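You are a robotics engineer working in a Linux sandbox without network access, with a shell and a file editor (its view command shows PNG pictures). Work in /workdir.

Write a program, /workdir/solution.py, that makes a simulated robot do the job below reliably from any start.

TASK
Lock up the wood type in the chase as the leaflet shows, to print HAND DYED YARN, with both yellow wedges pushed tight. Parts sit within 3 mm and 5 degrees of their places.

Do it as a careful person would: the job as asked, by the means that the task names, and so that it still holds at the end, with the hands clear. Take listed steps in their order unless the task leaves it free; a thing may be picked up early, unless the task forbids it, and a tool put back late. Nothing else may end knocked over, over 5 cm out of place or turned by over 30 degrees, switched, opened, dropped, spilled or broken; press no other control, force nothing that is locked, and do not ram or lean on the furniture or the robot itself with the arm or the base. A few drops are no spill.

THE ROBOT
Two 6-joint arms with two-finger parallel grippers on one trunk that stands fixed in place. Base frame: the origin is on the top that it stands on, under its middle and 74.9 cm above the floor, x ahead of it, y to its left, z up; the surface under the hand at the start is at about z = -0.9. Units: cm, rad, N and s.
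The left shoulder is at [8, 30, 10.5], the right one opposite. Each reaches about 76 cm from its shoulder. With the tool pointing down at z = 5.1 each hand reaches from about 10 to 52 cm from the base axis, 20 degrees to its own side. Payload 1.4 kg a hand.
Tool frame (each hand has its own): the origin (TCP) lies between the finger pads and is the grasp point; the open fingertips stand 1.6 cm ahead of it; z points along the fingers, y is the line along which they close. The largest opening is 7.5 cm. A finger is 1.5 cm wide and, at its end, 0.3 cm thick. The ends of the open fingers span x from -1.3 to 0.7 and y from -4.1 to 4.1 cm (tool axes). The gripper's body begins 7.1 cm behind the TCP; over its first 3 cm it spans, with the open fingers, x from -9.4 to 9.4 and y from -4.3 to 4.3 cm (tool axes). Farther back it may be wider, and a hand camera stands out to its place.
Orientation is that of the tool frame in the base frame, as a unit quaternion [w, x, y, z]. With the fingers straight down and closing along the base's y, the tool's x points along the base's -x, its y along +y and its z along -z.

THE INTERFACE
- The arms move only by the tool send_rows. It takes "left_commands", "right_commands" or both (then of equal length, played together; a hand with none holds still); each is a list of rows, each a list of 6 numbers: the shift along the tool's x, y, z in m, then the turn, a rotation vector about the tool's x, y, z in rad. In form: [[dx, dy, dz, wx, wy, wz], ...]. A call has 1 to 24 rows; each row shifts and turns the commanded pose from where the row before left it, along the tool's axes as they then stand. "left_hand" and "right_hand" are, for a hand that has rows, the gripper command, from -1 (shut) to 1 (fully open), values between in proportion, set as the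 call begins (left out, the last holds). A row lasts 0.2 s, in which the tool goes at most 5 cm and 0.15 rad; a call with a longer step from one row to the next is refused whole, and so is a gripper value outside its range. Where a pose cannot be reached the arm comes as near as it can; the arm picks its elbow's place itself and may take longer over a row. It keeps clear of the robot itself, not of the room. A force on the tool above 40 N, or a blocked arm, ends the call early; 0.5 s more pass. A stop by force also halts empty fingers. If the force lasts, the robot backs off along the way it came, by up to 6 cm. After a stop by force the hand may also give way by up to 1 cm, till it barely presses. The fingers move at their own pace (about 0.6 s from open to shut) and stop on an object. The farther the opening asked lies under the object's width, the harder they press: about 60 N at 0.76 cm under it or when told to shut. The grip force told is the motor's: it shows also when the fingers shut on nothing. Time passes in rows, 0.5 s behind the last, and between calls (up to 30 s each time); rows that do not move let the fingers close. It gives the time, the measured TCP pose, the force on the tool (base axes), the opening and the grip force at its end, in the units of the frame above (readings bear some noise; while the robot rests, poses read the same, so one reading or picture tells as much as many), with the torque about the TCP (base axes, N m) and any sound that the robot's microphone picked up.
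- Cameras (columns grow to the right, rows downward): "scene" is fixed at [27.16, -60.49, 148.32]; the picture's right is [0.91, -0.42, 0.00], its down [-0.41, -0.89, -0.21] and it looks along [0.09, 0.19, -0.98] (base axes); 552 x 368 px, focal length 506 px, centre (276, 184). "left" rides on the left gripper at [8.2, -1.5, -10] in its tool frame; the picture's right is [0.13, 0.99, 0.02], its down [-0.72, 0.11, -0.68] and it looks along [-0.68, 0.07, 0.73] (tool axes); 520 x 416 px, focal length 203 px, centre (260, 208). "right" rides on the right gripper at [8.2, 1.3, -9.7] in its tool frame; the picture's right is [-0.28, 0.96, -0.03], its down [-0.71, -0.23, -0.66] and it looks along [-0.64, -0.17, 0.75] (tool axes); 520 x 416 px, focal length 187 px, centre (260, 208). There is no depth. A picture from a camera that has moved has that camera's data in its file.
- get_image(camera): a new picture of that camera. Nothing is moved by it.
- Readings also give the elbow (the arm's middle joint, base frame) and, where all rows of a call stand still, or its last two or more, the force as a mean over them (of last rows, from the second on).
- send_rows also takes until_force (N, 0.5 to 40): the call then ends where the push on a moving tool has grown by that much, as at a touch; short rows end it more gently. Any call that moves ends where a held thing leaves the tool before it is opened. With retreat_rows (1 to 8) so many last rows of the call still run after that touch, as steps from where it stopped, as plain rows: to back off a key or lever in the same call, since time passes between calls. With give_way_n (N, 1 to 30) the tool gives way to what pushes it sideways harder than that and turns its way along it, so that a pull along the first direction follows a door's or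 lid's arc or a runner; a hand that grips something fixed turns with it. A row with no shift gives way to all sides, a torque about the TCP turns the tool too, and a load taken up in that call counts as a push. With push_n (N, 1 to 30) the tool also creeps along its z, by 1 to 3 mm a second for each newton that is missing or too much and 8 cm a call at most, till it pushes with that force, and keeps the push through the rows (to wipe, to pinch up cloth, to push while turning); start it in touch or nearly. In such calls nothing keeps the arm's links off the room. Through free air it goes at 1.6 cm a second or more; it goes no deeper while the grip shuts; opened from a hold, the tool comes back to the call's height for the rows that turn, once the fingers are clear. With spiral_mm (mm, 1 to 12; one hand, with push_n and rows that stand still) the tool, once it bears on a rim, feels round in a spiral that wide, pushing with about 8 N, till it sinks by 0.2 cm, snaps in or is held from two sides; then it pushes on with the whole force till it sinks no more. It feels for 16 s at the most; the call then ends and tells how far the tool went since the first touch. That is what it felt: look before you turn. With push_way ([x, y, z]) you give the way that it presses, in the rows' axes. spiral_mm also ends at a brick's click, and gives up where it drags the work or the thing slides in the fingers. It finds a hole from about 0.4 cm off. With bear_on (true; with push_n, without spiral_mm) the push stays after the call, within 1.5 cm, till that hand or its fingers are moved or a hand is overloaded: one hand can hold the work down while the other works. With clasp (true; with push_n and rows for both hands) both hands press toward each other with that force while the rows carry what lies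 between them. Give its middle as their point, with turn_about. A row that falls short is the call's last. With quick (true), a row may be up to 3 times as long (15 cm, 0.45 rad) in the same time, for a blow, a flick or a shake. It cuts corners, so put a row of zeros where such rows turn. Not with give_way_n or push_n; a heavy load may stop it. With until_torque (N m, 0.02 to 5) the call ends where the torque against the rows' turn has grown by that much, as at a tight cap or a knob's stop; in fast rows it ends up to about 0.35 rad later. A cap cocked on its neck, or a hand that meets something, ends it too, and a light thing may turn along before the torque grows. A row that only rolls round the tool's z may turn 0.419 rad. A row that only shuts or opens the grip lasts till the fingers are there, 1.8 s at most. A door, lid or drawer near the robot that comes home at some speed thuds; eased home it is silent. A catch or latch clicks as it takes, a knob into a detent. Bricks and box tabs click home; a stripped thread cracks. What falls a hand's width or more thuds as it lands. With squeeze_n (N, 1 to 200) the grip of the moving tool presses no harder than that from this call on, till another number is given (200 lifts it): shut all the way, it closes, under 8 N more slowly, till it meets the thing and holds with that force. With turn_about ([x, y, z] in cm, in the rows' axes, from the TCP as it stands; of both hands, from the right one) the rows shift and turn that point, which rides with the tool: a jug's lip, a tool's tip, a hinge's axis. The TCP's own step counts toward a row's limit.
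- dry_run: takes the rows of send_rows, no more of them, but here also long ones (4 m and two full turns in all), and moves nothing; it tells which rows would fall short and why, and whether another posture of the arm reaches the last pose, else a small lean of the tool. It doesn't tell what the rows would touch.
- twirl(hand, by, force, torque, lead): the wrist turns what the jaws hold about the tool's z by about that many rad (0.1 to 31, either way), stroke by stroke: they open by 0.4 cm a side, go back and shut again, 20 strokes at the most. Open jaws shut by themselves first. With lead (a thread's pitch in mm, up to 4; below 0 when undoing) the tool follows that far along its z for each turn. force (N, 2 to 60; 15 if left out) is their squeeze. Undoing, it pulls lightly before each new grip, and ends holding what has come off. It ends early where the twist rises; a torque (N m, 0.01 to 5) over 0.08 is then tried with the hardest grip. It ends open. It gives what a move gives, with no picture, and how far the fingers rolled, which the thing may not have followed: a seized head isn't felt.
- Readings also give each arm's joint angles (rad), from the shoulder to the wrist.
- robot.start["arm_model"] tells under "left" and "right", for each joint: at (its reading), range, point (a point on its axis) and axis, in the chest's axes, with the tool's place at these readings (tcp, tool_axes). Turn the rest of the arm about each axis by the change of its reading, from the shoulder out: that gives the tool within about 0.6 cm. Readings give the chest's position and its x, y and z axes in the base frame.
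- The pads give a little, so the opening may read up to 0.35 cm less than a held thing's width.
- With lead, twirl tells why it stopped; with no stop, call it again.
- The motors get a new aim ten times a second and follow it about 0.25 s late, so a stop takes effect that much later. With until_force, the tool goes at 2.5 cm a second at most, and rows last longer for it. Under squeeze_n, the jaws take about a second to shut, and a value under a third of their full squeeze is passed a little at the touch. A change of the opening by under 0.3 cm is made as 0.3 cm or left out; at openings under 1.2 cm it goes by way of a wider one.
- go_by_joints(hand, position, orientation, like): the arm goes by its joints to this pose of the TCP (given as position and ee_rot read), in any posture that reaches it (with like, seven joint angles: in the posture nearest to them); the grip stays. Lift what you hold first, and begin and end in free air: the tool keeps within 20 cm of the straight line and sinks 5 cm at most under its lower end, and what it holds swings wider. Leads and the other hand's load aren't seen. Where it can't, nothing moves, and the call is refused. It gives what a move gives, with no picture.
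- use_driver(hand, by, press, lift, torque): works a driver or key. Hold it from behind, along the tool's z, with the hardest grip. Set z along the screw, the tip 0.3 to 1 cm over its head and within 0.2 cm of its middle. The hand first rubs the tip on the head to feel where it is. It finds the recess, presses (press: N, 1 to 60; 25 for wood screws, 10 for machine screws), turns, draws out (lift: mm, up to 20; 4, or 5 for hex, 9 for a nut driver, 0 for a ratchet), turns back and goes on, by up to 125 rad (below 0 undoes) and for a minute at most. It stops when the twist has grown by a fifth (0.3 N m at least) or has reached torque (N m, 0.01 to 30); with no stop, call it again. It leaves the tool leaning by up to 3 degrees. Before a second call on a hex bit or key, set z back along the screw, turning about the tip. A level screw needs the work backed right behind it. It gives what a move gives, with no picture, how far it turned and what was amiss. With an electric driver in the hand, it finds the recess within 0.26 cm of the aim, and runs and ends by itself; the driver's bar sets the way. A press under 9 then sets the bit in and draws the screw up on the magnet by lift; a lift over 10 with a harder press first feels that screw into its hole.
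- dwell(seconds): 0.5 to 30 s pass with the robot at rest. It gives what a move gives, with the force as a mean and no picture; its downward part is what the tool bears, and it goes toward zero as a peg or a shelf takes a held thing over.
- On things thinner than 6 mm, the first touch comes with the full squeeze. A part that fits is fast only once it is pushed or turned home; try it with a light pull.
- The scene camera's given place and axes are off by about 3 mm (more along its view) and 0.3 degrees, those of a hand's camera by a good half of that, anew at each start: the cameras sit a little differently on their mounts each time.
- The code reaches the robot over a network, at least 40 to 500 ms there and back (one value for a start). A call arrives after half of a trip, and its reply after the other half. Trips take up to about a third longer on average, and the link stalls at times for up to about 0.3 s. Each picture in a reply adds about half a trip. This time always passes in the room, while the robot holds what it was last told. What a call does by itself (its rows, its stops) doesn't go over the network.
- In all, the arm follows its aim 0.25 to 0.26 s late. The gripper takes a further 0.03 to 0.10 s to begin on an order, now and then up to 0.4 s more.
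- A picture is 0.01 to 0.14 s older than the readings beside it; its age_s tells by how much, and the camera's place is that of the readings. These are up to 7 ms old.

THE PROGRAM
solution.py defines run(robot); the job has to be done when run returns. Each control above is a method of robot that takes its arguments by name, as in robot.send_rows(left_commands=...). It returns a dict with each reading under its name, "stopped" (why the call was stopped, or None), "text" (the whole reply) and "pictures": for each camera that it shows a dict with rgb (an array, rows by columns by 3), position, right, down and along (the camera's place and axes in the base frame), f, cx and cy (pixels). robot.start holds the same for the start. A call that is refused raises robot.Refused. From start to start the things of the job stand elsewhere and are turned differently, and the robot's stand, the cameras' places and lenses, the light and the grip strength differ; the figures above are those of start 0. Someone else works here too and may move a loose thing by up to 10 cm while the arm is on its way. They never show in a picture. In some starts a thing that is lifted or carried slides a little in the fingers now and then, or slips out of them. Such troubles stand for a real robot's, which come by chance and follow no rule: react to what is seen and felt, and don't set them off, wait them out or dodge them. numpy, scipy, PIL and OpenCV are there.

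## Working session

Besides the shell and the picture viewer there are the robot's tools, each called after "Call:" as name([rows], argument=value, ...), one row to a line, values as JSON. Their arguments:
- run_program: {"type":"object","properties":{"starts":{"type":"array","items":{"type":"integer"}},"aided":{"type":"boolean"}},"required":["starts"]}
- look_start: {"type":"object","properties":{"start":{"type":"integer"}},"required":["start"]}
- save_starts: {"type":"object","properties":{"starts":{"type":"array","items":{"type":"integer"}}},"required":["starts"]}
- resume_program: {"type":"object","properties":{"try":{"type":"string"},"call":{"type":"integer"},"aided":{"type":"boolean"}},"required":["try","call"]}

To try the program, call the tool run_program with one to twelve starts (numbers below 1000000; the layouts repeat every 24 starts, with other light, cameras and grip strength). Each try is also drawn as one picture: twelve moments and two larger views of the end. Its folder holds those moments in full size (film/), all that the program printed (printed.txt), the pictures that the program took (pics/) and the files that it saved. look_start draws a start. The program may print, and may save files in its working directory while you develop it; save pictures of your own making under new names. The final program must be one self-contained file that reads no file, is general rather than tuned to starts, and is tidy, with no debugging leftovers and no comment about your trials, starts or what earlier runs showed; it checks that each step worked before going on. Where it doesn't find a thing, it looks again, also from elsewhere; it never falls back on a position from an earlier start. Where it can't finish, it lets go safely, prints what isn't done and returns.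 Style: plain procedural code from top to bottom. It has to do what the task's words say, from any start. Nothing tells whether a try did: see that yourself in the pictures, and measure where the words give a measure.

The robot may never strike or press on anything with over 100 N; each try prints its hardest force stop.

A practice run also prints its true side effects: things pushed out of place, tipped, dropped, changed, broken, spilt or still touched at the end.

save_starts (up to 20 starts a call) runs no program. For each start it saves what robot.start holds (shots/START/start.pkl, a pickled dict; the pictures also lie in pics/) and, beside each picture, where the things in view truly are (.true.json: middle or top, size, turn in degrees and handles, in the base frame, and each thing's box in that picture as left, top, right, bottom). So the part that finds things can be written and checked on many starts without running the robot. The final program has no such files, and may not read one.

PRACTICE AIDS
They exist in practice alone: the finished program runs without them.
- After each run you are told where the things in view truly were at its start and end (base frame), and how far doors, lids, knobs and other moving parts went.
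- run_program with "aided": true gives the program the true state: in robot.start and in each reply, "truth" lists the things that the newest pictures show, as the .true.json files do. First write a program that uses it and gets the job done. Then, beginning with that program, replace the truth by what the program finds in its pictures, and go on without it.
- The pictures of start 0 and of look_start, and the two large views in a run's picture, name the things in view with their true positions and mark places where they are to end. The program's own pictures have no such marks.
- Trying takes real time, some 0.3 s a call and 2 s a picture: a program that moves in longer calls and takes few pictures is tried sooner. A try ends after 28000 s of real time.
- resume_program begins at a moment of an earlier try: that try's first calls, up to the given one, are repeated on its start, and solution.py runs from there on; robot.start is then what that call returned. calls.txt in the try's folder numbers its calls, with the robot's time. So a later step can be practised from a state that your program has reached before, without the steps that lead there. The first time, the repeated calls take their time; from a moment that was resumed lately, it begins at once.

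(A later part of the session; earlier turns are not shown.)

```bash
cd /workdir && cat src/p5*.py src/p6*.py
```

```text
# ---------------------------------------------------------------- following known things

def sharpness(view, frame):
    """Pixels per cm on a level face at the frame's origin, in the direction in which they are fewest."""
    eye = (inverse(frame) @ camera_frame(view))[:3, 3] - [0, 0, 2]
    return view.f * eye[2] / (eye @ eye)


def edges_in_view(view, shape, frame, thing=None):
    """A shape's edge points in its own frame, and which of them exist and are not hidden by other things."""
    edges, eye = shape.edges, (inverse(frame) @ camera_frame(view))[:2, 3]
    heights = np.where(((eye - edges[:, :2]) * edges[:, 2:4]).sum(1) > 0, edges[:, 4], edges[:, 5])
    points = np.c_[edges[:, :2], np.nan_to_num(heights)]
    return points, ~np.isnan(heights) & unhidden(view, apply(frame, points), thing)


def measure_edges(view, thing, frame, reach):
    """Seeks each edge of a thing across its direction: the points, where they show, the normals and the weights."""
    points, shown = edges_in_view(view, thing.shape, frame, thing)
    points, edges = points[shown], thing.shape.edges[shown]
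    if len(points) < 5:
        return None
    to_camera, normals = inverse(camera_frame(view)) @ frame, np.c_[edges[:, 2:4], np.zeros(len(edges))]
    uv = pixels(view, to_camera, points)
    along = pixels(view, to_camera, points + np.cross([0, 0, 1], normals) * (0.25 - 0.17 * edges[:, 6:7])) - uv
    across = unit(along)[:, ::-1] * [1, -1]
    grain = ((pixels(view, to_camera, points + 0.01 * normals) - uv) * across).sum(1) * 100
    across, grain = across * np.sign(grain)[:, None], abs(grain)
    steps = spread(13, 0.5)
    cuts = np.mean([sample(view.image, (uv + k * along)[:, None] + across[:, None] * steps[:, None])
                    for k in (-1, -0.5, 0, 0.5, 1)], 0)
    change = np.gradient(np.exp(0.5 * cuts[..., :3]), axis=1)
    slope = np.where(edges[:, 6:7] > 0, change @ BRIGHTNESS, np.sqrt(abs((change @ CONTRAST * change).sum(-1))))
    near = steps / np.clip(reach * grain, 1.5, 12)[:, None]
    peak = (slope >= np.roll(slope, 1, 1)) & (slope > np.roll(slope, -1, 1)) & (abs(near) <= 1) & (slope > 0.003)
    rows, best = np.arange(len(uv)), (peak * slope * np.exp(-near ** 2)).argmax(1)
    before, at, after = (slope[rows, (best + k) % len(steps)] for k in (-1, 0, 1))
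    offset = steps[best] + 0.25 * (before - after) / np.minimum(before - 2 * at + after, -1e-9)
    good = peak[rows, best] & (grain > 2) & ((cuts[..., 3] > 0.99) | (abs(near) > 1.3)).all(1)
    if good.sum() < 8:
        return None
    weights = min(1, (12 if thing.kind == "chase" else 7) / good.sum()) / (0.3 + (grain * edges[:, 7]) ** 2)
    return points[good], (uv + across * offset[:, None])[good], across[good], weights[good]


def trial_states():
    """The states that are in doubt, and the estimate followed by a small change of each of them."""
    open_ = np.flatnonzero(np.diag(job.cov) > 0)
    return open_, np.vstack([job.x, job.x + 1e-5 * np.eye(len(job.x))[open_]])


def least_score(kind):
    return 0.4 if kind in GLYPHS or kind == "chase" else 0.33


def follow(view, thing, open_, trials):
    """The frame in which a known thing shows in a view, or None."""
    frame = shape_frame(thing)
    grain = sharpness(view, frame)
    if grain < (1.5 if thing.kind == "chase" else 3.2):
        return None
    points, shown = edges_in_view(view, thing.shape, frame, thing)
    to_camera = inverse(camera_frame(view, trials)) @ shape_frame(thing, trials)
    if (shown * sample(view.image, pixels(view, to_camera[0], points))[:, 3]).mean() < 0.1:
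        return None
    eye = inverse(to_camera[0])[:3, 3]
    rays = apply(inverse(to_camera[0]), to_camera[:, :3, 3]) - eye
    drift = (eye - rays * eye[2] / rays[:, 2:])[1:, :2] / 1e-5
    doubt = np.sqrt(np.trace(drift.T @ job.cov[np.ix_(open_, open_)] @ drift))
    turn_doubt = np.sqrt(job.cov[thing.slot[2], thing.slot[2]]) + 0.015 * doubt
    distance, angle = min(0.3 + 2 * doubt, 4), min(0.03 + 2 * turn_doubt, 0.6)
    flat = flatten(view, frame, thing.shape.top, abs(thing.shape.outline).max(0) + distance + 5)
    for extra in (0, 1):
        spot, score, share = best_match(flat, thing.shape, spots_around(thing.shape, 0, distance + extra, angle + 0.2 * extra), shown)
        if score > least_score(thing.kind) + 0.1 * extra or share < 0.6:
            break
    else:
        thing.misses += grain > 5 and share > 0.75
        return None
    if score < least_score(thing.kind) + 0.2 * extra * (share < 0.6) or share < min(0.6, (0.15 if thing.kind == "chase" else 0.35) + 0.4 * doubt):
        return None
    if length(spot[:2]) > 0.3 + 3 * doubt or abs(spot[2]) > 0.07 + 3 * turn_doubt:
        if share < 0.7:
            return None
        loosen(thing, length(spot[:2]), abs(spot[2]))
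    thing.score, thing.misses, thing.seen = score, 0, job.looks
    return frame @ at_spot(spot)


def correct(view, matches):
    """The filter's update from things with the frames in which they show."""
    open_, trials = trial_states()
    prior, cov = job.x[open_], job.cov[np.ix_(open_, open_)]
    from_room = inverse(camera_frame(view, trials))
    varied = [from_room @ shape_frame(thing, trials) for thing, _ in matches]
    gain = cov
    for round_, reach in enumerate((0.3, 0.25, 0.2)):
        sets, slopes = [], []
        for (thing, frame), to_camera in zip(matches, varied):
            wide = 1 + (thing.kind == "chase") * (2 - round_) * 25 * np.sqrt(cov[SIZE, SIZE])
            found = measure_edges(view, thing, shape_frame(thing) if round_ else frame, reach * wide)
            if found:
                across = (pixels(view, to_camera, found[0]) * found[2]).sum(-1)
                slopes.append((across[1:] - across[0]).T / 1e-5)
                sets.append((thing, *found))
        if not sets:
            break
        slopes, weights = np.vstack(slopes), np.concatenate([found[4] for found in sets])
        for step in range(4):
            from_room = inverse(camera_frame(view))
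            misfit = np.concatenate([((pixels(view, from_room @ shape_frame(thing), points) - uv) * across).sum(1)
                                     for thing, points, uv, across, _ in sets])
            usual = 1e3 if round_ == step == 0 else max(1, 2 * np.median(abs(misfit)))
            weighed = slopes.T * weights / (1 + (misfit / usual) ** 2)
            gain = np.linalg.solve(np.eye(len(cov)) + cov @ (weighed @ slopes), cov)
            job.x[open_] = prior + gain @ (weighed @ (slopes @ (job.x[open_] - prior) - misfit))
        view.misfit = np.median(abs(misfit))  # dev
    job.cov[np.ix_(open_, open_)] = (gain + gain.T) / 2


def take_in(view):
    """Finds the known things in a view and learns from them."""
    job.looks += 1
    for thing in job.things:
        loosen(thing, 0.012, 0.012 / length(thing.shape.outline).max())
    for letters in (True, False):
        open_, trials = trial_states()
        matches = [(thing, follow(view, thing, open_, trials)) for thing in job.things if (thing.kind in GLYPHS) == letters]
        correct(view, [(thing, frame) for thing, frame in matches if frame is not None])
    view.frame = camera_frame(view)


def look(arm):
    view = new_view(job.robot.get_image(camera=arm.name)["pictures"][arm.name], arm)
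    take_in(view)
    return view


def check_hold(view, thing):
    """Sees whether a held part has slid down or swung in the fingers."""
    arm = thing.holder
    tool, frame = tool_frame(arm), thing_frame(thing)
    drop, along, swing = lattice(np.arange(-0.2, 1.8, 0.07), spread(0.4, 0.1), spread(0.24, 0.03)).T
    pivot = tool @ shift(*TIP[0])
    frames = pivot @ spin(1, swing) @ inverse(pivot) @ shift(*np.outer(tool[:2, 0], along), -drop) @ frame
    agree, count = wire_scores(view, wire_field(view, 0.8), thing.shape.wires, frames @ scaled(job.x[SIZE]))
    scores = agree / (count + 2) - 0.08 * np.tanh(abs(drop) / 0.3) - 0.3 * abs(along) - 0.4 * abs(swing)
    best = scores.argmax()
    job.dbg = (drop[best], along[best], swing[best], scores[best], scores[abs(drop) < 0.15].max())  # dev
    thing.grip = inverse(tool) @ frames[best] @ inverse(nudged(job.x[thing.slot]))


def note_joints(arm, q):
    """Takes new joint readings; the errors that belong to one posture fade with the way gone."""
    keep = np.exp(-(length(q - arm.q) / 0.8) ** 0.7)
    job.x[arm.wobble] *= keep
    job.cov[arm.wobble] *= keep
    job.cov[:, arm.wobble] *= keep
    job.cov[arm.wobble, arm.wobble] += (1 - keep ** 2) * WOBBLE ** 2
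    arm.q = q


FINGER_LINES = np.array([[[0.62, 0.24, 1.46], [0.6, 0.68, -0.9]], [[0.62, 0, 1.46], [0.6, 0, -0.9]],
                         [[-0.55, 0, 1.49], [-2.5, 0, -1]], [[0.62, 0, 1.46], [-0.55, 0, 1.49]],
                         [[0.62, 0, 1.46], [0.62, 0.24, 1.46]]])


def sight_fingers(arm, views):
    """Learns how a hand's camera sits on its bracket from where the fingertips show."""
    offsets = lattice(*[spread(0.5, 0.06)] * 3)
    scores = -0.25 * length(offsets) ** 2
    for view in views:
        lines = np.vstack([(FINGER_LINES + [0, view.gap / 2, 0]) * [1, side, 1] for side in (1, -1)])
        points = lines[:, :1] + (lines[:, 1:] - lines[:, :1]) * np.linspace(0.15, 0.85, 6)[:, None]
        uv = pixels(view, inverse(arm.mount), (points + offsets[:, None, None]).reshape(-1, 3)).reshape(-1, 10, 6, 2)
        doubled = -(unit(uv[0, :, -1] - uv[0, :, 0]) @ [1, 1j]) ** 2
        field = sample(edge_field(view.image), uv).mean(2)
        agree = field[..., 2] * doubled.real + field[..., 3] * doubled.imag
        scores += agree @ np.tile([1, 0.3, 1, 0.6, 0.6], 2) / 7 / len(views)
    open_, trials = trial_states()
    tip = np.array([[0, 0, 1.0]])
    shows = (apply(arm.mount @ inverse(arm.mount @ nudged(trials[:, arm.bracket])), tip) - tip)[:, 0]
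    slopes, cov = (shows[1:] - shows[0]).T / 1e-5, job.cov[np.ix_(open_, open_)]
    gain = cov @ slopes.T @ np.linalg.inv(slopes @ cov @ slopes.T + np.diag([0.06, 0.04, 0.08]) ** 2)
    job.x[open_] += gain @ (offsets[scores.argmax()] - shows[0])
    job.cov[np.ix_(open_, open_)] -= gain @ slopes @ cov


# ---------------------------------------------------------------- room to move

LOWEST = np.array([-2.583, -1.536, 0.4, -1.536, -1.536, -2.059])
HIGHEST = np.array([2.583, 2.059, 3.054, 1.536, 1.536, 2.059])


def ball_chain(start, end, count):
    return np.linspace(start, end, count)


def finger_balls():
    """One finger, with its pad on y = 0, as balls (x, y, z, radius)."""
    rows = []
    for z in (1.45, 1.0, 0.5, -0.1, -0.8, -1.7, -2.8, -4.0, -5.3):
        radius = np.interp(z, [-5.3, -0.9, 1.6], [1.0, 0.35, 0.14])
        back = np.interp(z, [-5.3, -4.3, -2.3, 1.6], [-9.0, -6.0, -3.6, -0.45])
        rows.append(ball_chain([back + radius, radius, z, radius], [0.7 - radius, radius, z, radius], 3 if z > 0.9 else 5))
    return np.vstack(rows)


FINGER_BALLS = finger_balls()
SHUT_BALLS = np.vstack([FINGER_BALLS, FINGER_BALLS * [1, -1, 1, 1]])
LINK_BALLS = [np.c_[ball_chain([0, 0, 6], [0, 0, 26.4], 5), [3.5, 3.2, 3.2, 3.8, 5]],
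              ball_chain([2, 0, 6, 4.5], [24.5, 0, 6, 4.5], 6),
              np.array([[0, 0, 0, 4], [4, 0, 0, 3.8], [7.3, 0, 0, 3.8], [5, 0, 4.5, 3.5]]),
              np.vstack([lattice([-7.4, -4.4, -1.4], [-2.8, 0, 2.8], [-9], [2.4]),
                         [[-4.4, 0, -13, 3.6], [2, 0, -12.5, 2], [5.2, 0, -12, 2]]])]
ROBOT_BOXES = [([-1.7, 0, 0], [1.3, 0, 70], 4.2), ([0, 0, 0], [0, 0, 4.3], 6.2)] + [
    ([6, y, 0], half, 4.65) for y in (30, -30) for half in ([2.2, 1.3, 12], [1, 7.5, 3.8])]


def other_arm(arm):
    return job.arms[arm is job.arms[0]]


def slack(q):
    """How far the joints are from their ends; negative beyond them and beyond reach."""
    return np.nan_to_num(np.minimum(q - LOWEST, HIGHEST - q).min(-1), nan=-1.0)


def load_balls(thing):
    """A part as balls in its own frame."""
    corners, radius = thing.shape.outline, 0.5
    rim = np.vstack([np.linspace(a, b, int(length(b - a) / 1.5) + 2)[1:] for a, b in zip(corners, np.roll(corners, 1, 0))])
    return np.c_[rim - unit(rim) * 0.3, np.full((len(rim), 2), radius)] * job.x[SIZE]


def arm_balls(arm, frames, gap, load=None):
    """The middles (posture, ball, xyz) and radii of the balls that cover an arm with the given links."""
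    groups = list(zip(frames, LINK_BALLS)) + [(frames[3] @ arm.mount, np.array([[0, 0, -1, 2.1]]))]
    groups += [(frames[3] @ shift(0, side * gap / 2), FINGER_BALLS * [1, side, 1, 1]) for side in (1, -1)]
    if load:
        groups.append((frames[3] @ inverse(tool_frame(arm)) @ thing_frame(load), load_balls(load)))
    return (np.concatenate([apply(frame, balls[:, :3]) for frame, balls in groups], -2),
            np.concatenate([balls[:, 3] for _, balls in groups]))


def room_around(points, radii, skip=()):
    """How far balls are from the table, the fixtures and the things, up to 3 cm."""
    radii = np.broadcast_to(radii, points.shape[:-1])
    bottom = points[..., 2] - radii
    room = np.minimum(bottom - job.x[LEVEL], 3)
    for planes in job.fixtures:
        near = bottom < 3 - planes[4, 3]
        room[near] = np.minimum(room[near], distance_to(planes, points[near]) - radii[near])
    low = bottom < job.x[LEVEL] + 7.5
    points, radii, least = points[low], radii[low], room[low]
    for thing in job.things:
        if thing.holder is None and not any(thing is other for other in skip):
            reach = length(thing.shape.outline).max() * job.x[SIZE] + 3 + radii
            near = length(points[:, :2] - job.x[thing.slot[:2]]) < reach
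            for planes in solids_of(thing) if near.any() else []:
                least[near] = np.minimum(least[near], distance_to(planes, points[near]) - radii[near])
    room[low] = least
    return room


def self_clearance(arm, q, gap):
    """For each of several postures, how far the arm is from where the robot would stop it to spare itself."""
    points, radii = arm_balls(arm, links(arm, q), gap)
    other = other_arm(arm)
    still = np.c_[arm_balls(other, links(other, other.parked), other.gap)][:28]
    room = (cdist(points.reshape(-1, 3), still[:, :3]) - still[:, 3]).min(1).reshape(len(q), -1) - 1
    for middle, half, rounding in ROBOT_BOXES:
        room = np.minimum(room, length(np.maximum(abs(points - middle) - half, 0)) - rounding)
    own = (length(points[:, 11:, None] - points[:, None, :5]) - radii[:5]).min(2) - radii[11:] - 0.8
    return np.minimum((room - radii)[:, 2:].min(1), own.min(1))


def clearance(arm, q, gap, skip=(), load=None):
    """For each of several postures, how far the arm is from touching anything."""
    points, radii = arm_balls(arm, true_links(arm, q, job.x), gap, load)
    return np.minimum(room_around(points, radii, skip).min(1), 2 * self_clearance(arm, q, gap))


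# ---------------------------------------------------------------- moving

FRICTION_LAG = np.radians([0.3, 0.82, 0.57, 0.6, 0.5, 0.48])
STIFFNESS = np.array([8000, 8000, 8000, 3000, 1000, 1000])  # N cm / rad
TIP = np.array([[0, 0, 1.3]])


def step_sizes(tools):
    """Between successive tool frames: the shifts and the turns along the tool's axes."""
    steps = inverse(tools[:-1]) @ tools[1:]
    return steps[:, :3, 3], Rotation.from_matrix(steps[:, :3, :3]).as_rotvec()


def take_readings(reply):
    for arm in job.arms:
        q = joint_readings(arm, reply)
        if abs(q - arm.q).max() > 1e-6:
            note_joints(arm, q)
        arm.gap = reply[arm.name + "_finger_gap"]


def send(arm, aims, gap=None, **options):
    """Sends joint aims as rows."""
    aims = np.vstack([arm.aim, np.clip(aims, LOWEST - [0, 0, 0.1, 0, 0, 0] + 0.005, HIGHEST - 0.005)])
    shifts, turns = step_sizes(links(arm, aims)[3])
    pieces = 1 + np.maximum(length(shifts) / 4.6, length(turns) / 0.14).astype(int)
    aims = np.vstack([arm.aim] + [np.linspace(a, b, n + 1)[1:] for a, b, n in zip(aims, aims[1:], pieces)])
    shifts, turns = step_sizes(links(arm, aims)[3])
    rows = np.c_[shifts / 100, turns]
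    if gap is not None:
        options[arm.name + "_hand"] = float(np.clip(gap / 3.75 - 1, -1, 1))
    for part in np.array_split(np.arange(len(rows)), (len(rows) + 23) // 24):
        reply = job.robot.send_rows(**{arm.name + "_commands": rows[part].tolist()}, **options)
        take_readings(reply)
        arm.aim = aims[part[-1] + 1]
        if reply["stopped"] or "out of reach" in reply["text"]:
            arm.aim, arm.adrift = arm.q, True
            raise Trouble(reply["stopped"] or "the arm fell short")


def leverage(arm, q, force):
    """By how much the soft joints have to be led for the fingertips to press with a force (x, y, z)."""
    tips = apply(links(arm, np.vstack([q, q + 1e-4 * np.eye(6)]))[3], TIP)[:, 0]
    return (tips[1:] - tips[0]) / 1e-4 @ force / STIFFNESS


def drive(arm, path, pace=3.5, gap=None, touching=False, force=(0, 0, 0)):
    """Goes along a path of joint readings at pace cm a row. Each joint is led by its friction's lag."""
    path = np.vstack([arm.q, path])
    shifts, turns = step_sizes(links(arm, path)[3])
    way = np.r_[0, np.cumsum(np.maximum(length(shifts), length(turns) * 28) + 1e-9)]
    count = int(way[-1] / pace) + (4 if way[-1] > 1 else 2)
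    speeds = np.minimum(np.minimum(np.arange(count) + 1, count - np.arange(count)), 4)
    q = np.transpose([np.interp(np.cumsum(speeds) / speeds.sum() * way[-1], way, joint) for joint in path.T])
    aims, heading, last = [], np.zeros(6), arm.q
    for row in q:
        moves = abs(row - last) > 0.001
        heading, last = np.where(moves, np.sign(row - last), heading), np.where(moves, row, last)
        aims.append(row + arm.bias + FRICTION_LAG * heading + leverage(arm, row, force))
    send(arm, aims + aims[-1:] * 3 + [q[-1] + arm.bias], gap)
    if not touching:
        arm.bias = np.clip(arm.bias + 0.5 * (q[-1] - arm.q) * abs(heading), -0.009, 0.009)


def set_gap(arm, gap, **options):
    if abs(gap - arm.gap) > 0.25:
        send(arm, [arm.aim] * 3, gap, **options)


def leg(arm, a, b):
    """Postures from a to b; where it can, the tool changes height evenly and only turns about the upright."""
    t = np.linspace(0, 1, int(length(b - a) / 0.04) + 3)[:, None]
    plain = a + t * (b - a)
    start, end = links(arm, np.array([a, b]) * [0, 1, 1, 1, 1, 1])[3]
    rest = Rotation.from_matrix((spin(2, a[5] - b[5]) @ end @ inverse(start))[:3, :3]).as_rotvec()
    tools = spin(2, (b[5] - a[5]) * t[:, 0])
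    tools[:, :3, :3] = tools[:, :3, :3] @ Rotation.from_rotvec(t * rest).as_matrix() @ start[:3, :3]
    tools[:, :3, 3] = start[:3, 3] + t * (end - start)[:3, 3]
    level = solve_joints(arm, tools) + plain * [1, 0, 0, 0, 0, 0]
    smooth = abs(np.diff(np.vstack([a, level, b]), axis=0)).max() < 0.15
    return level if smooth and slack(level).min() >= min(0.02, slack(a), slack(b)) - 0.01 else plain


def route(arm, goal, gap):
    """A clear path to the goal, straight or by way of other postures; None if there is none."""
    need = min(1.2, clearance(arm, np.array([arm.q, goal]), gap, load=arm.held).min() - 0.25)

    def clear(path):
        return clearance(arm, path[::4], gap, load=arm.held).min() > need < clearance(arm, path, gap, load=arm.held).min()

    direct = leg(arm, arm.q, goal)
    if clear(direct):
        return direct
    tools = links(arm, job.chance.choice(direct, 500))[3]
    tools[:, :3, 3] += job.chance.uniform([-18, -18, 0], [18, 18, 14], (500, 3)) * job.chance.random((500, 1))
    tucked = job.chance.choice(direct, 200)
    tucked[:, 1:4] = job.chance.uniform([-1.0, 1.5, 1.0], [0.0, 2.4, 1.5], (200, 3))
    stops = np.vstack([solve_joints(arm, tools), tucked, job.chance.choice(job.postures, 300)])
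    cost = length(stops - arm.q) + length(stops - goal) + (np.arange(1000) >= 500) * bool(arm.held)
    stops = stops[np.argsort(cost + job.chance.random(1000) * 0.3)]
    stops = stops[slack(stops) > 0.03]
    stops = stops[clearance(arm, stops, gap, load=arm.held) > 2.5]
    trees = [arm.q[None]], [goal[None]]
    for stop in stops[np.unique((np.linspace(0, 1, 100, endpoint=False) ** 2 * len(stops)).astype(int))[:len(stops)]]:
        reached = []
        for tree in trees:
            for path in [tree[0]] + sorted(tree[1:], key=lambda path: length(path[-1] - stop) + len(path) / 60)[:2]:
                onward = leg(arm, path[-1], stop)
                if clear(onward):
                    tree.append(np.vstack([path, onward]))
                    reached.append(tree[-1])
                    break
        if len(reached) == 2:
            return np.vstack([reached[0], reached[1][::-1]])
    return None


def travel(arm, goal, gap=None):
    """Takes an arm through free air to a posture, after putting the other arm out of the way."""
    if other_arm(arm).at_work:
        park(other_arm(arm))
    path = route(arm, goal, max(arm.gap, gap or 0))
    if path is None:
        raise Trouble("there is no clear way for the arm")
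    arm.at_work = True
    arm.bias *= np.exp(-length(goal - arm.q))
    drive(arm, path, 2.5 if arm.held else 3.5, gap)


def park(arm):
    """Raises an arm, turned away from the other one as far as there is room."""
    postures = lattice(arm.side * np.array([0.7, 0.4, 0.1, -0.3]), [-0.4, -0.1], [1.2], [1.3], [0], [0])
    for goal in postures[clearance(arm, postures, arm.gap) > 2.5]:
        path = route(arm, goal, arm.gap)
        if path is not None:
            drive(arm, path)
            break
    arm.at_work, arm.parked = False, arm.q


def recover(arm):
    """After a stop, lifts the hand a little and makes its commanded pose known again."""
    for lift in (3, 1.5, 5, 0.5) if arm.adrift else ():
        goal = reachable(arm, shift(0, 0, lift) @ tool_frame(arm))
        goal = np.clip(arm.q if np.isnan(goal).any() else goal, LOWEST + 0.05, HIGHEST - 0.05)
        tool = links(arm, goal)[3]
        try:
            reply = job.robot.go_by_joints(hand=arm.name, position=tool[:3, 3].tolist(),
                                           orientation=np.roll(Rotation.from_matrix(tool[:3, :3]).as_quat(), 1).tolist())
        except job.robot.Refused:
            continue
        take_readings(reply)
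        arm.adrift = bool(reply["stopped"])
        arm.aim = arm.q if arm.adrift else goal
        if not arm.adrift:
            return


def reachable(arm, tools):
    """Joint readings for tool frames; a tool that is out of reach is leant outward about its tip."""
    q = joints_for(arm, tools)
    tip = shift(*np.moveaxis(apply(tools, np.array([[0, 0, 1.0]]))[..., 0, :], -1, 0))
    tip = tip @ spin(2, np.arctan2(tip[..., 1, 3] - arm.base[1, 3], tip[..., 0, 3] - arm.base[0, 3]))
    for lean in np.arange(0.02, 0.4, 0.03):
        short = slack(q) < 0.02
        if not short.any():
            break
        q = np.where(short[..., None], joints_for(arm, tip @ spin(1, -lean) @ inverse(tip) @ tools), q)
    return q


def glide(arm, tools, pace=0.7, within=None, force=(0, 0, 0)):
    """Moves the tool straight through the given frames: either, in free air, until it is within so many cm of
    the last one, or once, to touch something. Returns what is left of the way."""
    stops = reachable(arm, np.reshape(tools, (-1, 4, 4)))
    if slack(stops).min() < 0:
        raise Trouble("a pose is out of reach")
    drive(arm, np.vstack([leg(arm, a, b) for a, b in zip([arm.q, *stops], stops)]), pace, None, within is None, force)
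    for tries_left in range(5, -1, -1):
        aim, now = links(arm, np.array([stops[-1], arm.q]))[3]
        left = (aim - now)[:3, 3]
        if within is None or not tries_left or length(left * [1, 1, 0.6]) < within or length(left) > 1.5:
            return left
        drive(arm, stops[-1:], pace)
```

```bash
cd /workdir && cat src/p7*.py
```

```text
# ---------------------------------------------------------------- finding the leaflet and the chase

def leaflet_pairs(margin):
    """Pairs of points on and beside the leaflet, of which the first is the whiter."""
    panels = [(u, v) for u in (0.135, 0.375, 0.615, 0.855) for v in (0.43, 0.725)] + [(0.255, 0.16), (0.735, 0.16)] * 2
    pairs = [[(u + side, v), (u, v)] for u, v in panels for side in (0.105, -0.105)]
    du, dv = margin / LEAFLET_WIDTH, margin / LEAFLET_HEIGHT
    pairs += [[(t, dv), (t, -dv)] for t in np.linspace(0.05, 0.95, 10)]
    for t in np.linspace(0.05, 0.95, 5):
        pairs += [[(du, t), (-du, t)], [(1 - du, t), (1 + du, t)], [(0.5 + t / 2, 1 - dv), (0.5 + t / 2, 1 + dv)]]
    u, v = np.reshape(pairs, (-1, 2)).T
    return apply(spin(0, -LEAFLET_LEAN), np.c_[(u - 0.5) * LEAFLET_WIDTH, 0 * u, v * LEAFLET_HEIGHT])


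def chase_pairs(margin):
    """Pairs of points beside and on the chase, of which the first is the brighter."""
    pairs = []
    for edge in edge_points(rectangle(*OUTSIDE), 2.5, 0, 0, 0, 0):
        pairs += [[edge[:2] + margin * edge[2:4], edge[:2] - depth * edge[2:4]] for depth in (margin, 5)]
    pairs += [[(x, 10.2), (x + 7 * np.sign(x), 10.2)] for x in (-2.6, -2.2, -1.3, -0.5, 0.5, 1.3, 2.2, 2.6)]
    return np.c_[np.reshape(pairs, (-1, 2)), np.full(2 * len(pairs), 1.3)]


def soften(view):
    return Record(frame=view.frame, f=view.f, centre=view.centre, image=cv2.GaussianBlur(view.image, (0, 0), 1.3))


def pair_scores(views, channel, points, poses):
    """How clearly the pairs differ in one colour, for each pose (x, y, yaw, size)."""
    frames = shift(0, 0, job.x[LEVEL]) @ at_spot(poses) @ scaled(poses[:, 3])
    scores = 0
    for view in views:
        values = sample(view.image, pixels(view, inverse(view.frame) @ frames, points))
        bright, dark = values[:, ::2], values[:, 1::2]
        seen = np.minimum(bright[..., 3], dark[..., 3]) > 0.99
        scores = scores + (seen * np.tanh((bright[..., channel] - dark[..., channel]) / 0.35)).mean(1)
    return scores


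def refine_pose(views, channel, pairs, starts, margin):
    """Climbs from each start to the pose at which the pairs differ most, and returns the best."""
    found = []
    for pose in starts:
        for step in (1, 1, 0.6, 0.6, 0.3, 0.3, 0.15, 0.1):
            poses = pose + lattice(*[[-1, 0, 1]] * 4) * [1, 1, 0.05, 0.04] * step
            poses[:, 3] = np.clip(poses[:, 3], 0.88, 1.14)
            scores = pair_scores(views, channel, pairs(max(margin, step)), poses)
            pose = poses[scores.argmax()]
        found.append((scores.max(), pose))
    return max(found, key=lambda entry: entry[0])[1]


def seek_pose(views, channel, pairs, middle, reach):
    best = []
    for yaw in np.radians(np.arange(0, 360, 7.5)):
        poses = lattice(middle[0] + spread(reach[0], 2), middle[1] + spread(reach[1], 2), [yaw], [1])
        scores = pair_scores(views, channel, pairs(1.3), poses)
        best.append((scores.max(), poses[scores.argmax()]))
    best.sort(key=lambda entry: -entry[0])
    return refine_pose(views, channel, pairs, [pose for _, pose in best[:10]], 0.5)


FEET = [rectangle(7.4, 20.4) + [6, 30], rectangle(7.4, 20.4) + [6, -30], rectangle(9, 9)]


def set_fixtures(margin):
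    """The solids that stay where they are: the leaflet with its prop, and the robot's feet."""
    width, height = LEAFLET_WIDTH * job.leaflet[3] + 3 * margin, LEAFLET_HEIGHT * job.leaflet[3] + 2 * margin
    depth = height * np.sin(LEAFLET_LEAN) + 1
    board = prism(rectangle(width, depth) + [0, depth / 2], -1, height * np.cos(LEAFLET_LEAN))
    board[0] = [0, -np.cos(LEAFLET_LEAN), np.sin(LEAFLET_LEAN), -margin]
    feet = [prism(foot, -1, 2.1) for foot in FEET]
    job.fixtures = np.array([board @ inverse(shift(0, 0, job.x[LEVEL]) @ at_spot(job.leaflet))] + feet)


# ---------------------------------------------------------------- finding the parts

def mosaic(views, top):
    """The edges and colours of several views on one level plane, and the frame of its first pixel."""
    nadirs = np.round(apply(inverse(table_frame()), np.array([view.frame[:3, 3] for view in views]))[:, :2]).astype(int)
    corner, side = nadirs.min(0) - 30, 60 * GRAIN + 1
    total = np.zeros((*(np.ptp(nadirs, axis=0)[::-1] * GRAIN + side), 6), np.float32)
    aside = np.linspace(-30, 30, side) ** 2
    for view, nadir in zip(views, nadirs):
        flat = flatten(view, table_frame() @ shift(*nadir), top, 30)
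        height = flat.eye[2] - top
        weight = np.clip((view.f * height / (height ** 2 + aside + aside[:, None]) - 2.7) / 4, 0, 1)
        column, row = (nadir - nadirs.min(0)) * GRAIN
        total[row:row + side, column:column + side] += np.dstack([flat.field[..., 2:], flat.image]) * flat.free * weight[..., None]
    return total[..., :2] / (total[..., 5:] + 0.03), total[..., 2:5] / (total[..., 5:] + 1e-6), table_frame() @ shift(*corner)


def proposals(field, bonus, shapes):
    """The spots in a mosaic at which the top face of one of the shapes fits, best first."""
    radius = max(length(shape.outline).max() for shape in shapes)
    half = int(radius * GRAIN) + 1
    field = cv2.GaussianBlur(field, (0, 0), 0.8)
    best, best_yaw = np.zeros((2, field.shape[0] - 2 * half, field.shape[1] - 2 * half), np.float32)
    for shape in shapes:
        edges = shape.edges[shape.edges[:, 5] > 0]
        for yaw in np.linspace(0, shape.period, int(shape.period * radius / 0.55), endpoint=False):
            points, normals = (edges[:, [0, 2]] + 1j * edges[:, [1, 3]]).T * np.exp(1j * yaw)
            kernel = np.zeros((2 * half + 1, 2 * half + 1, 2), np.float32)
            np.add.at(kernel, tuple(np.round(np.array([points.imag, points.real]) * GRAIN + half).astype(int)),
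                      np.c_[(normals ** 2).real, (normals ** 2).imag] / len(edges))
            scores = cv2.matchTemplate(field, kernel, cv2.TM_CCORR)
            best_yaw[scores > best] = yaw
            best = np.maximum(best, scores)
    best += bonus[half:-half, half:-half] * (best > 0.05)
    rows, columns = np.nonzero((best == cv2.dilate(best, np.ones((21, 21)))) & (best > 0.14))
    spots = np.c_[(columns + half) / GRAIN, (rows + half) / GRAIN, best_yaw[rows, columns]]
    return spots[np.argsort(-best[rows, columns])]


def mean_colour(view, to_camera, points):
    values = sample(view.image, pixels(view, to_camera, points))
    return values[:, 3] @ values[:, :3] / (values[:, 3].sum() + 1e-9)


def tint_misfit(kind, colour, around):
    low, high = TINTS.get(kind.split()[0], (-9, 9))
    tint = np.r_[colour[0], -np.diff(colour), (colour - around) @ [[1, 1], [0, 0], [0, -1]]]
    return min(0.7 * abs(tint - np.clip(tint, low, high)).sum(), 0.08 if colour[1] > -0.1 else 0.25)


def close_ups(views, frame, shape):
    """The views that show the surroundings of a frame, flattened, latest first."""
    flats = []
    for view in views[::-1]:
        grain = sharpness(view, frame)
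        if grain > 3 and sample(view.image, pixels(view, inverse(view.frame) @ frame, shape.face))[:, 3].mean() > 0.45:
            flat = flatten(view, frame, shape.top, abs(shape.outline).max(0) + 5)
            flat.view, flat.weight = view, min(grain / 4 - 0.6, 1.3)
            flats.append(flat)
    return flats[:3] + sorted(flats[3:], key=lambda flat: -flat.weight)[:4]


def evidence(flats, kind, spot):
    """How well the close-ups show a part near a spot. The latest alone may decide, as it may be new there."""
    shape, frame, results = SHAPES[kind], flats[0].frame, []
    ring = np.c_[shape.edges[:, :2] + 2 * shape.edges[:, 2:4], np.ones(len(shape.edges))]
    for flat in flats:
        found, score, share = best_match(flat, shape, spot[None], edges_in_view(flat.view, shape, frame @ at_spot(spot))[1])
        to_camera = inverse(flat.view.frame) @ frame @ at_spot(found)
        results.append([max(2 * share - 0.9, 0) * flat.weight, score, *found,
                        *mean_colour(flat.view, to_camera, shape.face), *mean_colour(flat.view, to_camera, ring)])
    weights, values = np.array(results)[:, 0] + 1e-9, np.array(results)[:, 1:]
    latest = np.clip(2.2 - np.cumsum(weights) + weights, 0, weights)
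    if latest @ values[:, 0] / 2.2 - 0.15 > weights @ values[:, 0] / weights.sum():
        weights = latest
    mean = weights @ values / weights.sum()
    return Record(kind=kind, spot=spot_of(frame @ at_spot(mean[1:4])), weight=weights.sum(),
                  score=mean[0] * weights.sum() / (weights.sum() + 0.05) - tint_misfit(kind, mean[4:7], mean[7:]))


def identify(flats, kinds):
    """Which of the kinds the close-ups show best, and by how much it leads the next kind or way round."""
    guesses = []
    for kind in kinds:
        shape = SHAPES[kind]
        radius = length(shape.outline).max()
        for turn in np.arange(0, shape.period - 1, np.pi if radius > 4 else np.pi / 2):
            spots = lattice(spread(0.24 * radius, 0.33), spread(0.6, 0.33), turn + spread(0.9 / radius, 0.46 / radius))
            total = sum(flat.weight * np.multiply(*match_scores(flat, shape, spots)) for flat in flats)
            guesses.append((total.max(), kind, spots[total.argmax()]))
    guesses.sort(key=lambda guess: -guess[0])
    best, second, *_ = sorted((evidence(flats, kind, spot) for _, kind, spot in guesses[:4]), key=lambda find: -find.score)
    best.lead, best.outline = best.score - second.score, footprint(best.kind, best.spot)
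    return best


def footprint(kind, spot, margin=0):
    outline = SHAPES[kind].outline * job.x[SIZE]
    outline = outline + margin * (outward(outline) + np.roll(outward(outline), 1, 0))
    return apply(at_spot(spot), np.c_[outline, np.zeros(4)])[:, :2].astype(np.float32)


def overlap(first, second, share=0.2):
    return cv2.intersectConvexConvex(first, second)[0] > share * min(cv2.contourArea(first), cv2.contourArea(second))


def discover(views, kinds, known):
    """The parts of these kinds that the views show beside the known things, best first."""
    field, colours, frame = mosaic(views, np.mean([SHAPES[kind].top for kind in kinds]))
    warmth = cv2.GaussianBlur(colours[..., 1] - colours[..., 2], (0, 0), 0.6 * GRAIN)
    bonus = np.clip(cv2.morphologyEx(warmth, cv2.MORPH_TOPHAT, np.ones((6 * GRAIN, 6 * GRAIN))) - 0.04, 0, 0.13) * ("wedge" in kinds)
    taken = [footprint(thing.kind, job.x[thing.slot[:3]]) for thing in known] + [np.float32(foot) for foot in FEET]
    frames = frame @ at_spot(proposals(field, bonus, [SHAPES[kind] for kind in kinds])[:300])
    frames = [near for near in frames[distance_to(job.fixtures[0], frames[:, :3, 3]) > -0.5]
              if not any(overlap(footprint(kinds[0], spot_of(near)), other) for other in taken)]
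    finds = [identify(flats, kinds) for near in frames[:min(8 + 2 * len(views), 45)]
             if (flats := close_ups(views, near, SHAPES[kinds[0]]))]
    kept = []
    for find in sorted(finds, key=lambda find: -find.score):
        if not any(overlap(find.outline, other) for other in taken):
            # the shadow or the side of another thing can pass for a part
            find.score -= 0.1 * any(overlap(footprint(find.kind, find.spot, 0.5), other, 0.01) for other in taken)
            taken += [find.outline] * int(find.score > 0.4)
            kept.append(find)
    return sorted(kept, key=lambda find: -find.score)


def discover_letters(view):
    """Adds the letters that a view shows for the first time, or more clearly as another letter."""
    sure = [thing for thing in job.things if thing.kind not in GLYPHS or thing.seen == job.looks and thing.score > 0.6]
    matches = []
    for find in discover([view], list(GLYPHS), sure):
        rivals = [thing for thing in job.things if overlap(find.outline, footprint(thing.kind, job.x[thing.slot[:3]]))]
        if find.score > 0.48 and all(find.score > thing.score + 0.02 for thing in rivals):
            for thing in rivals:
                forget(thing)
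            thing = new_thing(find.kind, find.spot, 4, find.score)
            matches.append((thing, shape_frame(thing)))
    view.frame = None
    correct(view, matches)
    view.frame = camera_frame(view)


def go_over(views):
    """Learns from views once more, with what is known by now."""
    now = [arm.q for arm in job.arms]
    for view in views:
        note_joints(view.arm, view.q)
        view.frame = None
        take_in(view)
    for arm, q in zip(job.arms, now):
        note_joints(arm, q)


def lacking(kind):
    return NEEDED.count(kind) - sum(thing.kind == kind for thing in job.things)


def take_stock(views, families=FAMILIES, but=None):
    """Adds the things that the views show beside the known ones. Returns the finds that want a closer look."""
    doubtful = []
    for kinds in families:
        for find in discover(views, kinds, [thing for thing in job.things if thing is not but]):
            wanted = lacking(find.kind) > 0
            sure = find.score > 0.52 and find.weight > 1.2 and find.lead > 0.04
            if find.score > (0.45 if wanted else 0.55 if find.kind in NEEDED else 0.42) and find.weight > 0.4:
                lay(new_thing(find.kind, find.spot, 0.3, find.score), find.spot)
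                doubtful += [find] * (not sure and find.kind in NEEDED + ["O"])
            elif wanted and find.score > 0.3:
                doubtful += [find] * (sum(other.kind == find.kind for other in doubtful) < 2)
    return [find for find in doubtful if find.score > 0.45 or lacking(find.kind) > 0]


# ---------------------------------------------------------------- looking about

def random_postures():
    """Postures with the hand a little above the parts, to look from or to go by."""
    q = job.chance.uniform([-2.5, -0.6, 0.55, -1.3, -0.7, -1.95], [2.5, 1.5, 2.7, 0.45, 0.7, 1.95], (40000, 6))
    q[:, 3] += np.pi - q[:, 1] - q[:, 2]
    height = links(job.arms[0], q)[3][:, 2, 3]
    return q[(slack(q) > 0.05) & (height > 9) & (height < 28)]


def view_quality(arm, postures, points):
    """From 0 to about 1.5: how well the arm's camera would show each point from each posture."""
    cameras = true_links(arm, postures, job.x)[3] @ arm.mount
    free = sample(arm.window, pixels(arm.lens, inverse(cameras), points))[..., 0]
    rays = cameras[:, None, :3, 3] - points
    grain = arm.lens.f * rays[..., 2] / (rays ** 2).sum(-1)
    return free * np.interp(grain, [3.5, 7, 12], [0, 1, 1.5])


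def look_from_best(choices):
    """Goes to the best posture that has a clear way and looks. choices holds (arm, postures, their worth)."""
    ranked = []
    for arm, postures, worth in choices:
        worth = worth * (arm.side * postures[:, 0] > -1.5) * (1 if arm.at_work else 0.6) / (1 + 0.08 * length(postures - arm.q))
        best = np.argsort(-worth)[:150]
        points, radii = arm_balls(arm, true_links(arm, postures[best], job.x), 7.5)
        safe = (clearance(arm, postures[best], 7.5) > 2.5) & ((points[..., 2] - radii).min(1) > job.x[LEVEL] + 6.5)
        ranked += [(worth[i], arm, postures[i]) for i in best[safe] if worth[i] > 0]
    for _, arm, posture in sorted(ranked, key=lambda entry: -entry[0])[:18:3]:
        try:
            travel(arm, posture, None if arm.held else 7.5)
            return look(arm)
        except Trouble as trouble:
            note("look failed", trouble)
            recover(arm)
    return None


def look_closely(spot, views=()):
    """A close view of a spot, if there is one, from another side than the given views."""
    target = np.r_[spot[:2], job.x[LEVEL] + 2]
    earlier = np.reshape([view.frame[:3, 3] for view in views], (-1, 3))
    choices = []
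    for arm in job.arms:
        eyes = (links(arm, job.postures)[3] @ arm.mount)[:, :3, 3]
        quality = view_quality(arm, job.postures, target + lattice([-3, 0, 3], [-3, 0, 3], [0])).mean(1)
        steep = unit(eyes - target)[:, 2]
        choices.append((arm, job.postures, quality * steep * cdist(eyes, earlier).min(1, initial=8)))
    return look_from_best(choices)


def scene_view():
    return new_view(job.robot.get_image(camera="scene")["pictures"]["scene"], None)


def sweep(middle, radius):
    """Yields view after view of the table round a middle, each of what is least seen so far. Places at which the
    scene camera shows something come first."""
    scene = scene_view()
    colours = scene.image[..., :3]
    busy = length(cv2.GaussianBlur(colours, (0, 0), 1.5) - cv2.GaussianBlur(colours, (0, 0), 5))
    ground = lattice(spread(radius, radius / 14), spread(radius, radius / 14), [0])
    ground = ground[length(ground) <= radius] + [*middle, job.x[LEVEL] + 2]
    behind = (apply(inverse(at_spot(job.leaflet)), ground)[:, 1] > 0) & (distance_to(job.fixtures[0], ground) < 1)
    ground = ground[~behind & (cdist(ground[:, :2], [arm.base[:2, 3] for arm in job.arms]).min(1) < 80)]
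    busy = sample(cv2.dilate(busy, np.ones((15, 15)))[..., None], pixels(scene, inverse(scene.frame), ground))[:, 0]
    unseen = np.interp(busy, [0.1, 0.25], [0.15, 1]) / (1 + (length(ground[:, :2] - middle) / (0.85 * radius)) ** 8)
    options = []
    for arm in job.arms:
        postures = job.postures[length(links(arm, job.postures)[3][:, :2, 3] - middle) < 45][:3500]
        options.append((arm, postures, view_quality(arm, postures, ground).clip(0, 1)))
    while view := look_from_best([(arm, postures, quality @ unseen) for arm, postures, quality in options]):
        unseen = unseen * (1 - 0.8 * view_quality(view.arm, view.q[None], ground)[0].clip(0, 1))
        yield view


def begin(robot):
    job.robot, job.chance, job.looks = robot, np.random.default_rng(0), 0
    job.x, job.cov, job.things = np.zeros(0), np.zeros((0, 0)), []
    job.steps, job.failed, job.last_seen = leaflet_steps(), [], {}
    new_states([-0.45, 1], [0.5, 0.05])
    job.arms = [new_arm("left", 1, robot.start), new_arm("right", -1, robot.start)]
    job.postures = random_postures()
    for arm in job.arms:
        arm.lens = new_view(robot.start["pictures"][arm.name], arm)
        arm.window = cv2.erode(arm.lens.image[..., 3], np.ones((31, 31)), borderValue=0)[..., None]


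def find_chase(views, middle, reach):
    pose = seek_pose(views, 0, chase_pairs, middle, (reach, reach))
    return refine_pose(views, 0, chase_pairs, [pose + [0, 0, k * np.pi / 2, 0] for k in range(4)], 0.5)


def survey():
    """Finds the leaflet, so as to keep clear of it, then the chase and the parts."""
    scenes = [soften(new_view(job.robot.start["pictures"]["scene"], None))]
    job.leaflet = seek_pose(scenes, 2, leaflet_pairs, (48, 0), (42, 74))
    set_fixtures(2)
    for arm in job.arms:
        park(arm)
    scenes.append(soften(scene_view()))
    job.leaflet = seek_pose(scenes, 2, leaflet_pairs, (48, 0), (42, 74))
    set_fixtures(2)
    middle = find_chase(scenes, (at_spot(job.leaflet) @ shift(0, -20))[:2, 3], 20)[:2]
    note("leaflet", job.leaflet, "chase", middle)
    views, round_trip = [], sweep(middle, 55)
    for view in islice(round_trip, 20):
        views.append(view)
        discover_letters(view)
    for arm in job.arms:
        sight_fingers(arm, [arm.lens] + [view for view in views if view.arm is arm])
    go_over(views)
    soft = [soften(view) for view in views]
    job.leaflet = refine_pose(soft + scenes, 2, leaflet_pairs, [job.leaflet], 0.4)
    set_fixtures(0.5)
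    job.chase = new_thing("chase", find_chase(soft[:10] + scenes, middle, 14)[:3], 0.3)
    note("leaflet", job.leaflet, "chase", job.x[job.chase.slot[:3]], job.x[:2])
    checked = []
    for attempt in range(5):
        for thing in job.things:
            if thing is not job.chase:
                forget(thing)
        doubtful = [find for find in take_stock(views) if all(length((find.spot - spot)[:2]) > 3 for spot in checked)]
        note("stock", len(views), [k for k in set(NEEDED) if lacking(k)], [(f.kind, f.spot[:2].round(), round(f.score, 2), round(f.weight, 1), round(f.lead, 2)) for f in doubtful])
        complete = all(lacking(kind) <= 0 for kind in NEEDED)
        go_over(views[-20:])
        if complete and not doubtful or attempt == 4:
            break
        for find in doubtful[:5]:
            checked.append(find.spot)
            for _ in range(2):
                views += filter(None, [look_closely(find.spot, views)])
        views += islice(round_trip, 0 if complete else 6)
    job.ground = np.vstack([job.x[thing.slot[:2]] for thing in job.things] + FEET)
    note("things", *[f"{t.kind}:{t.score:.2f}" for t in job.things])
```

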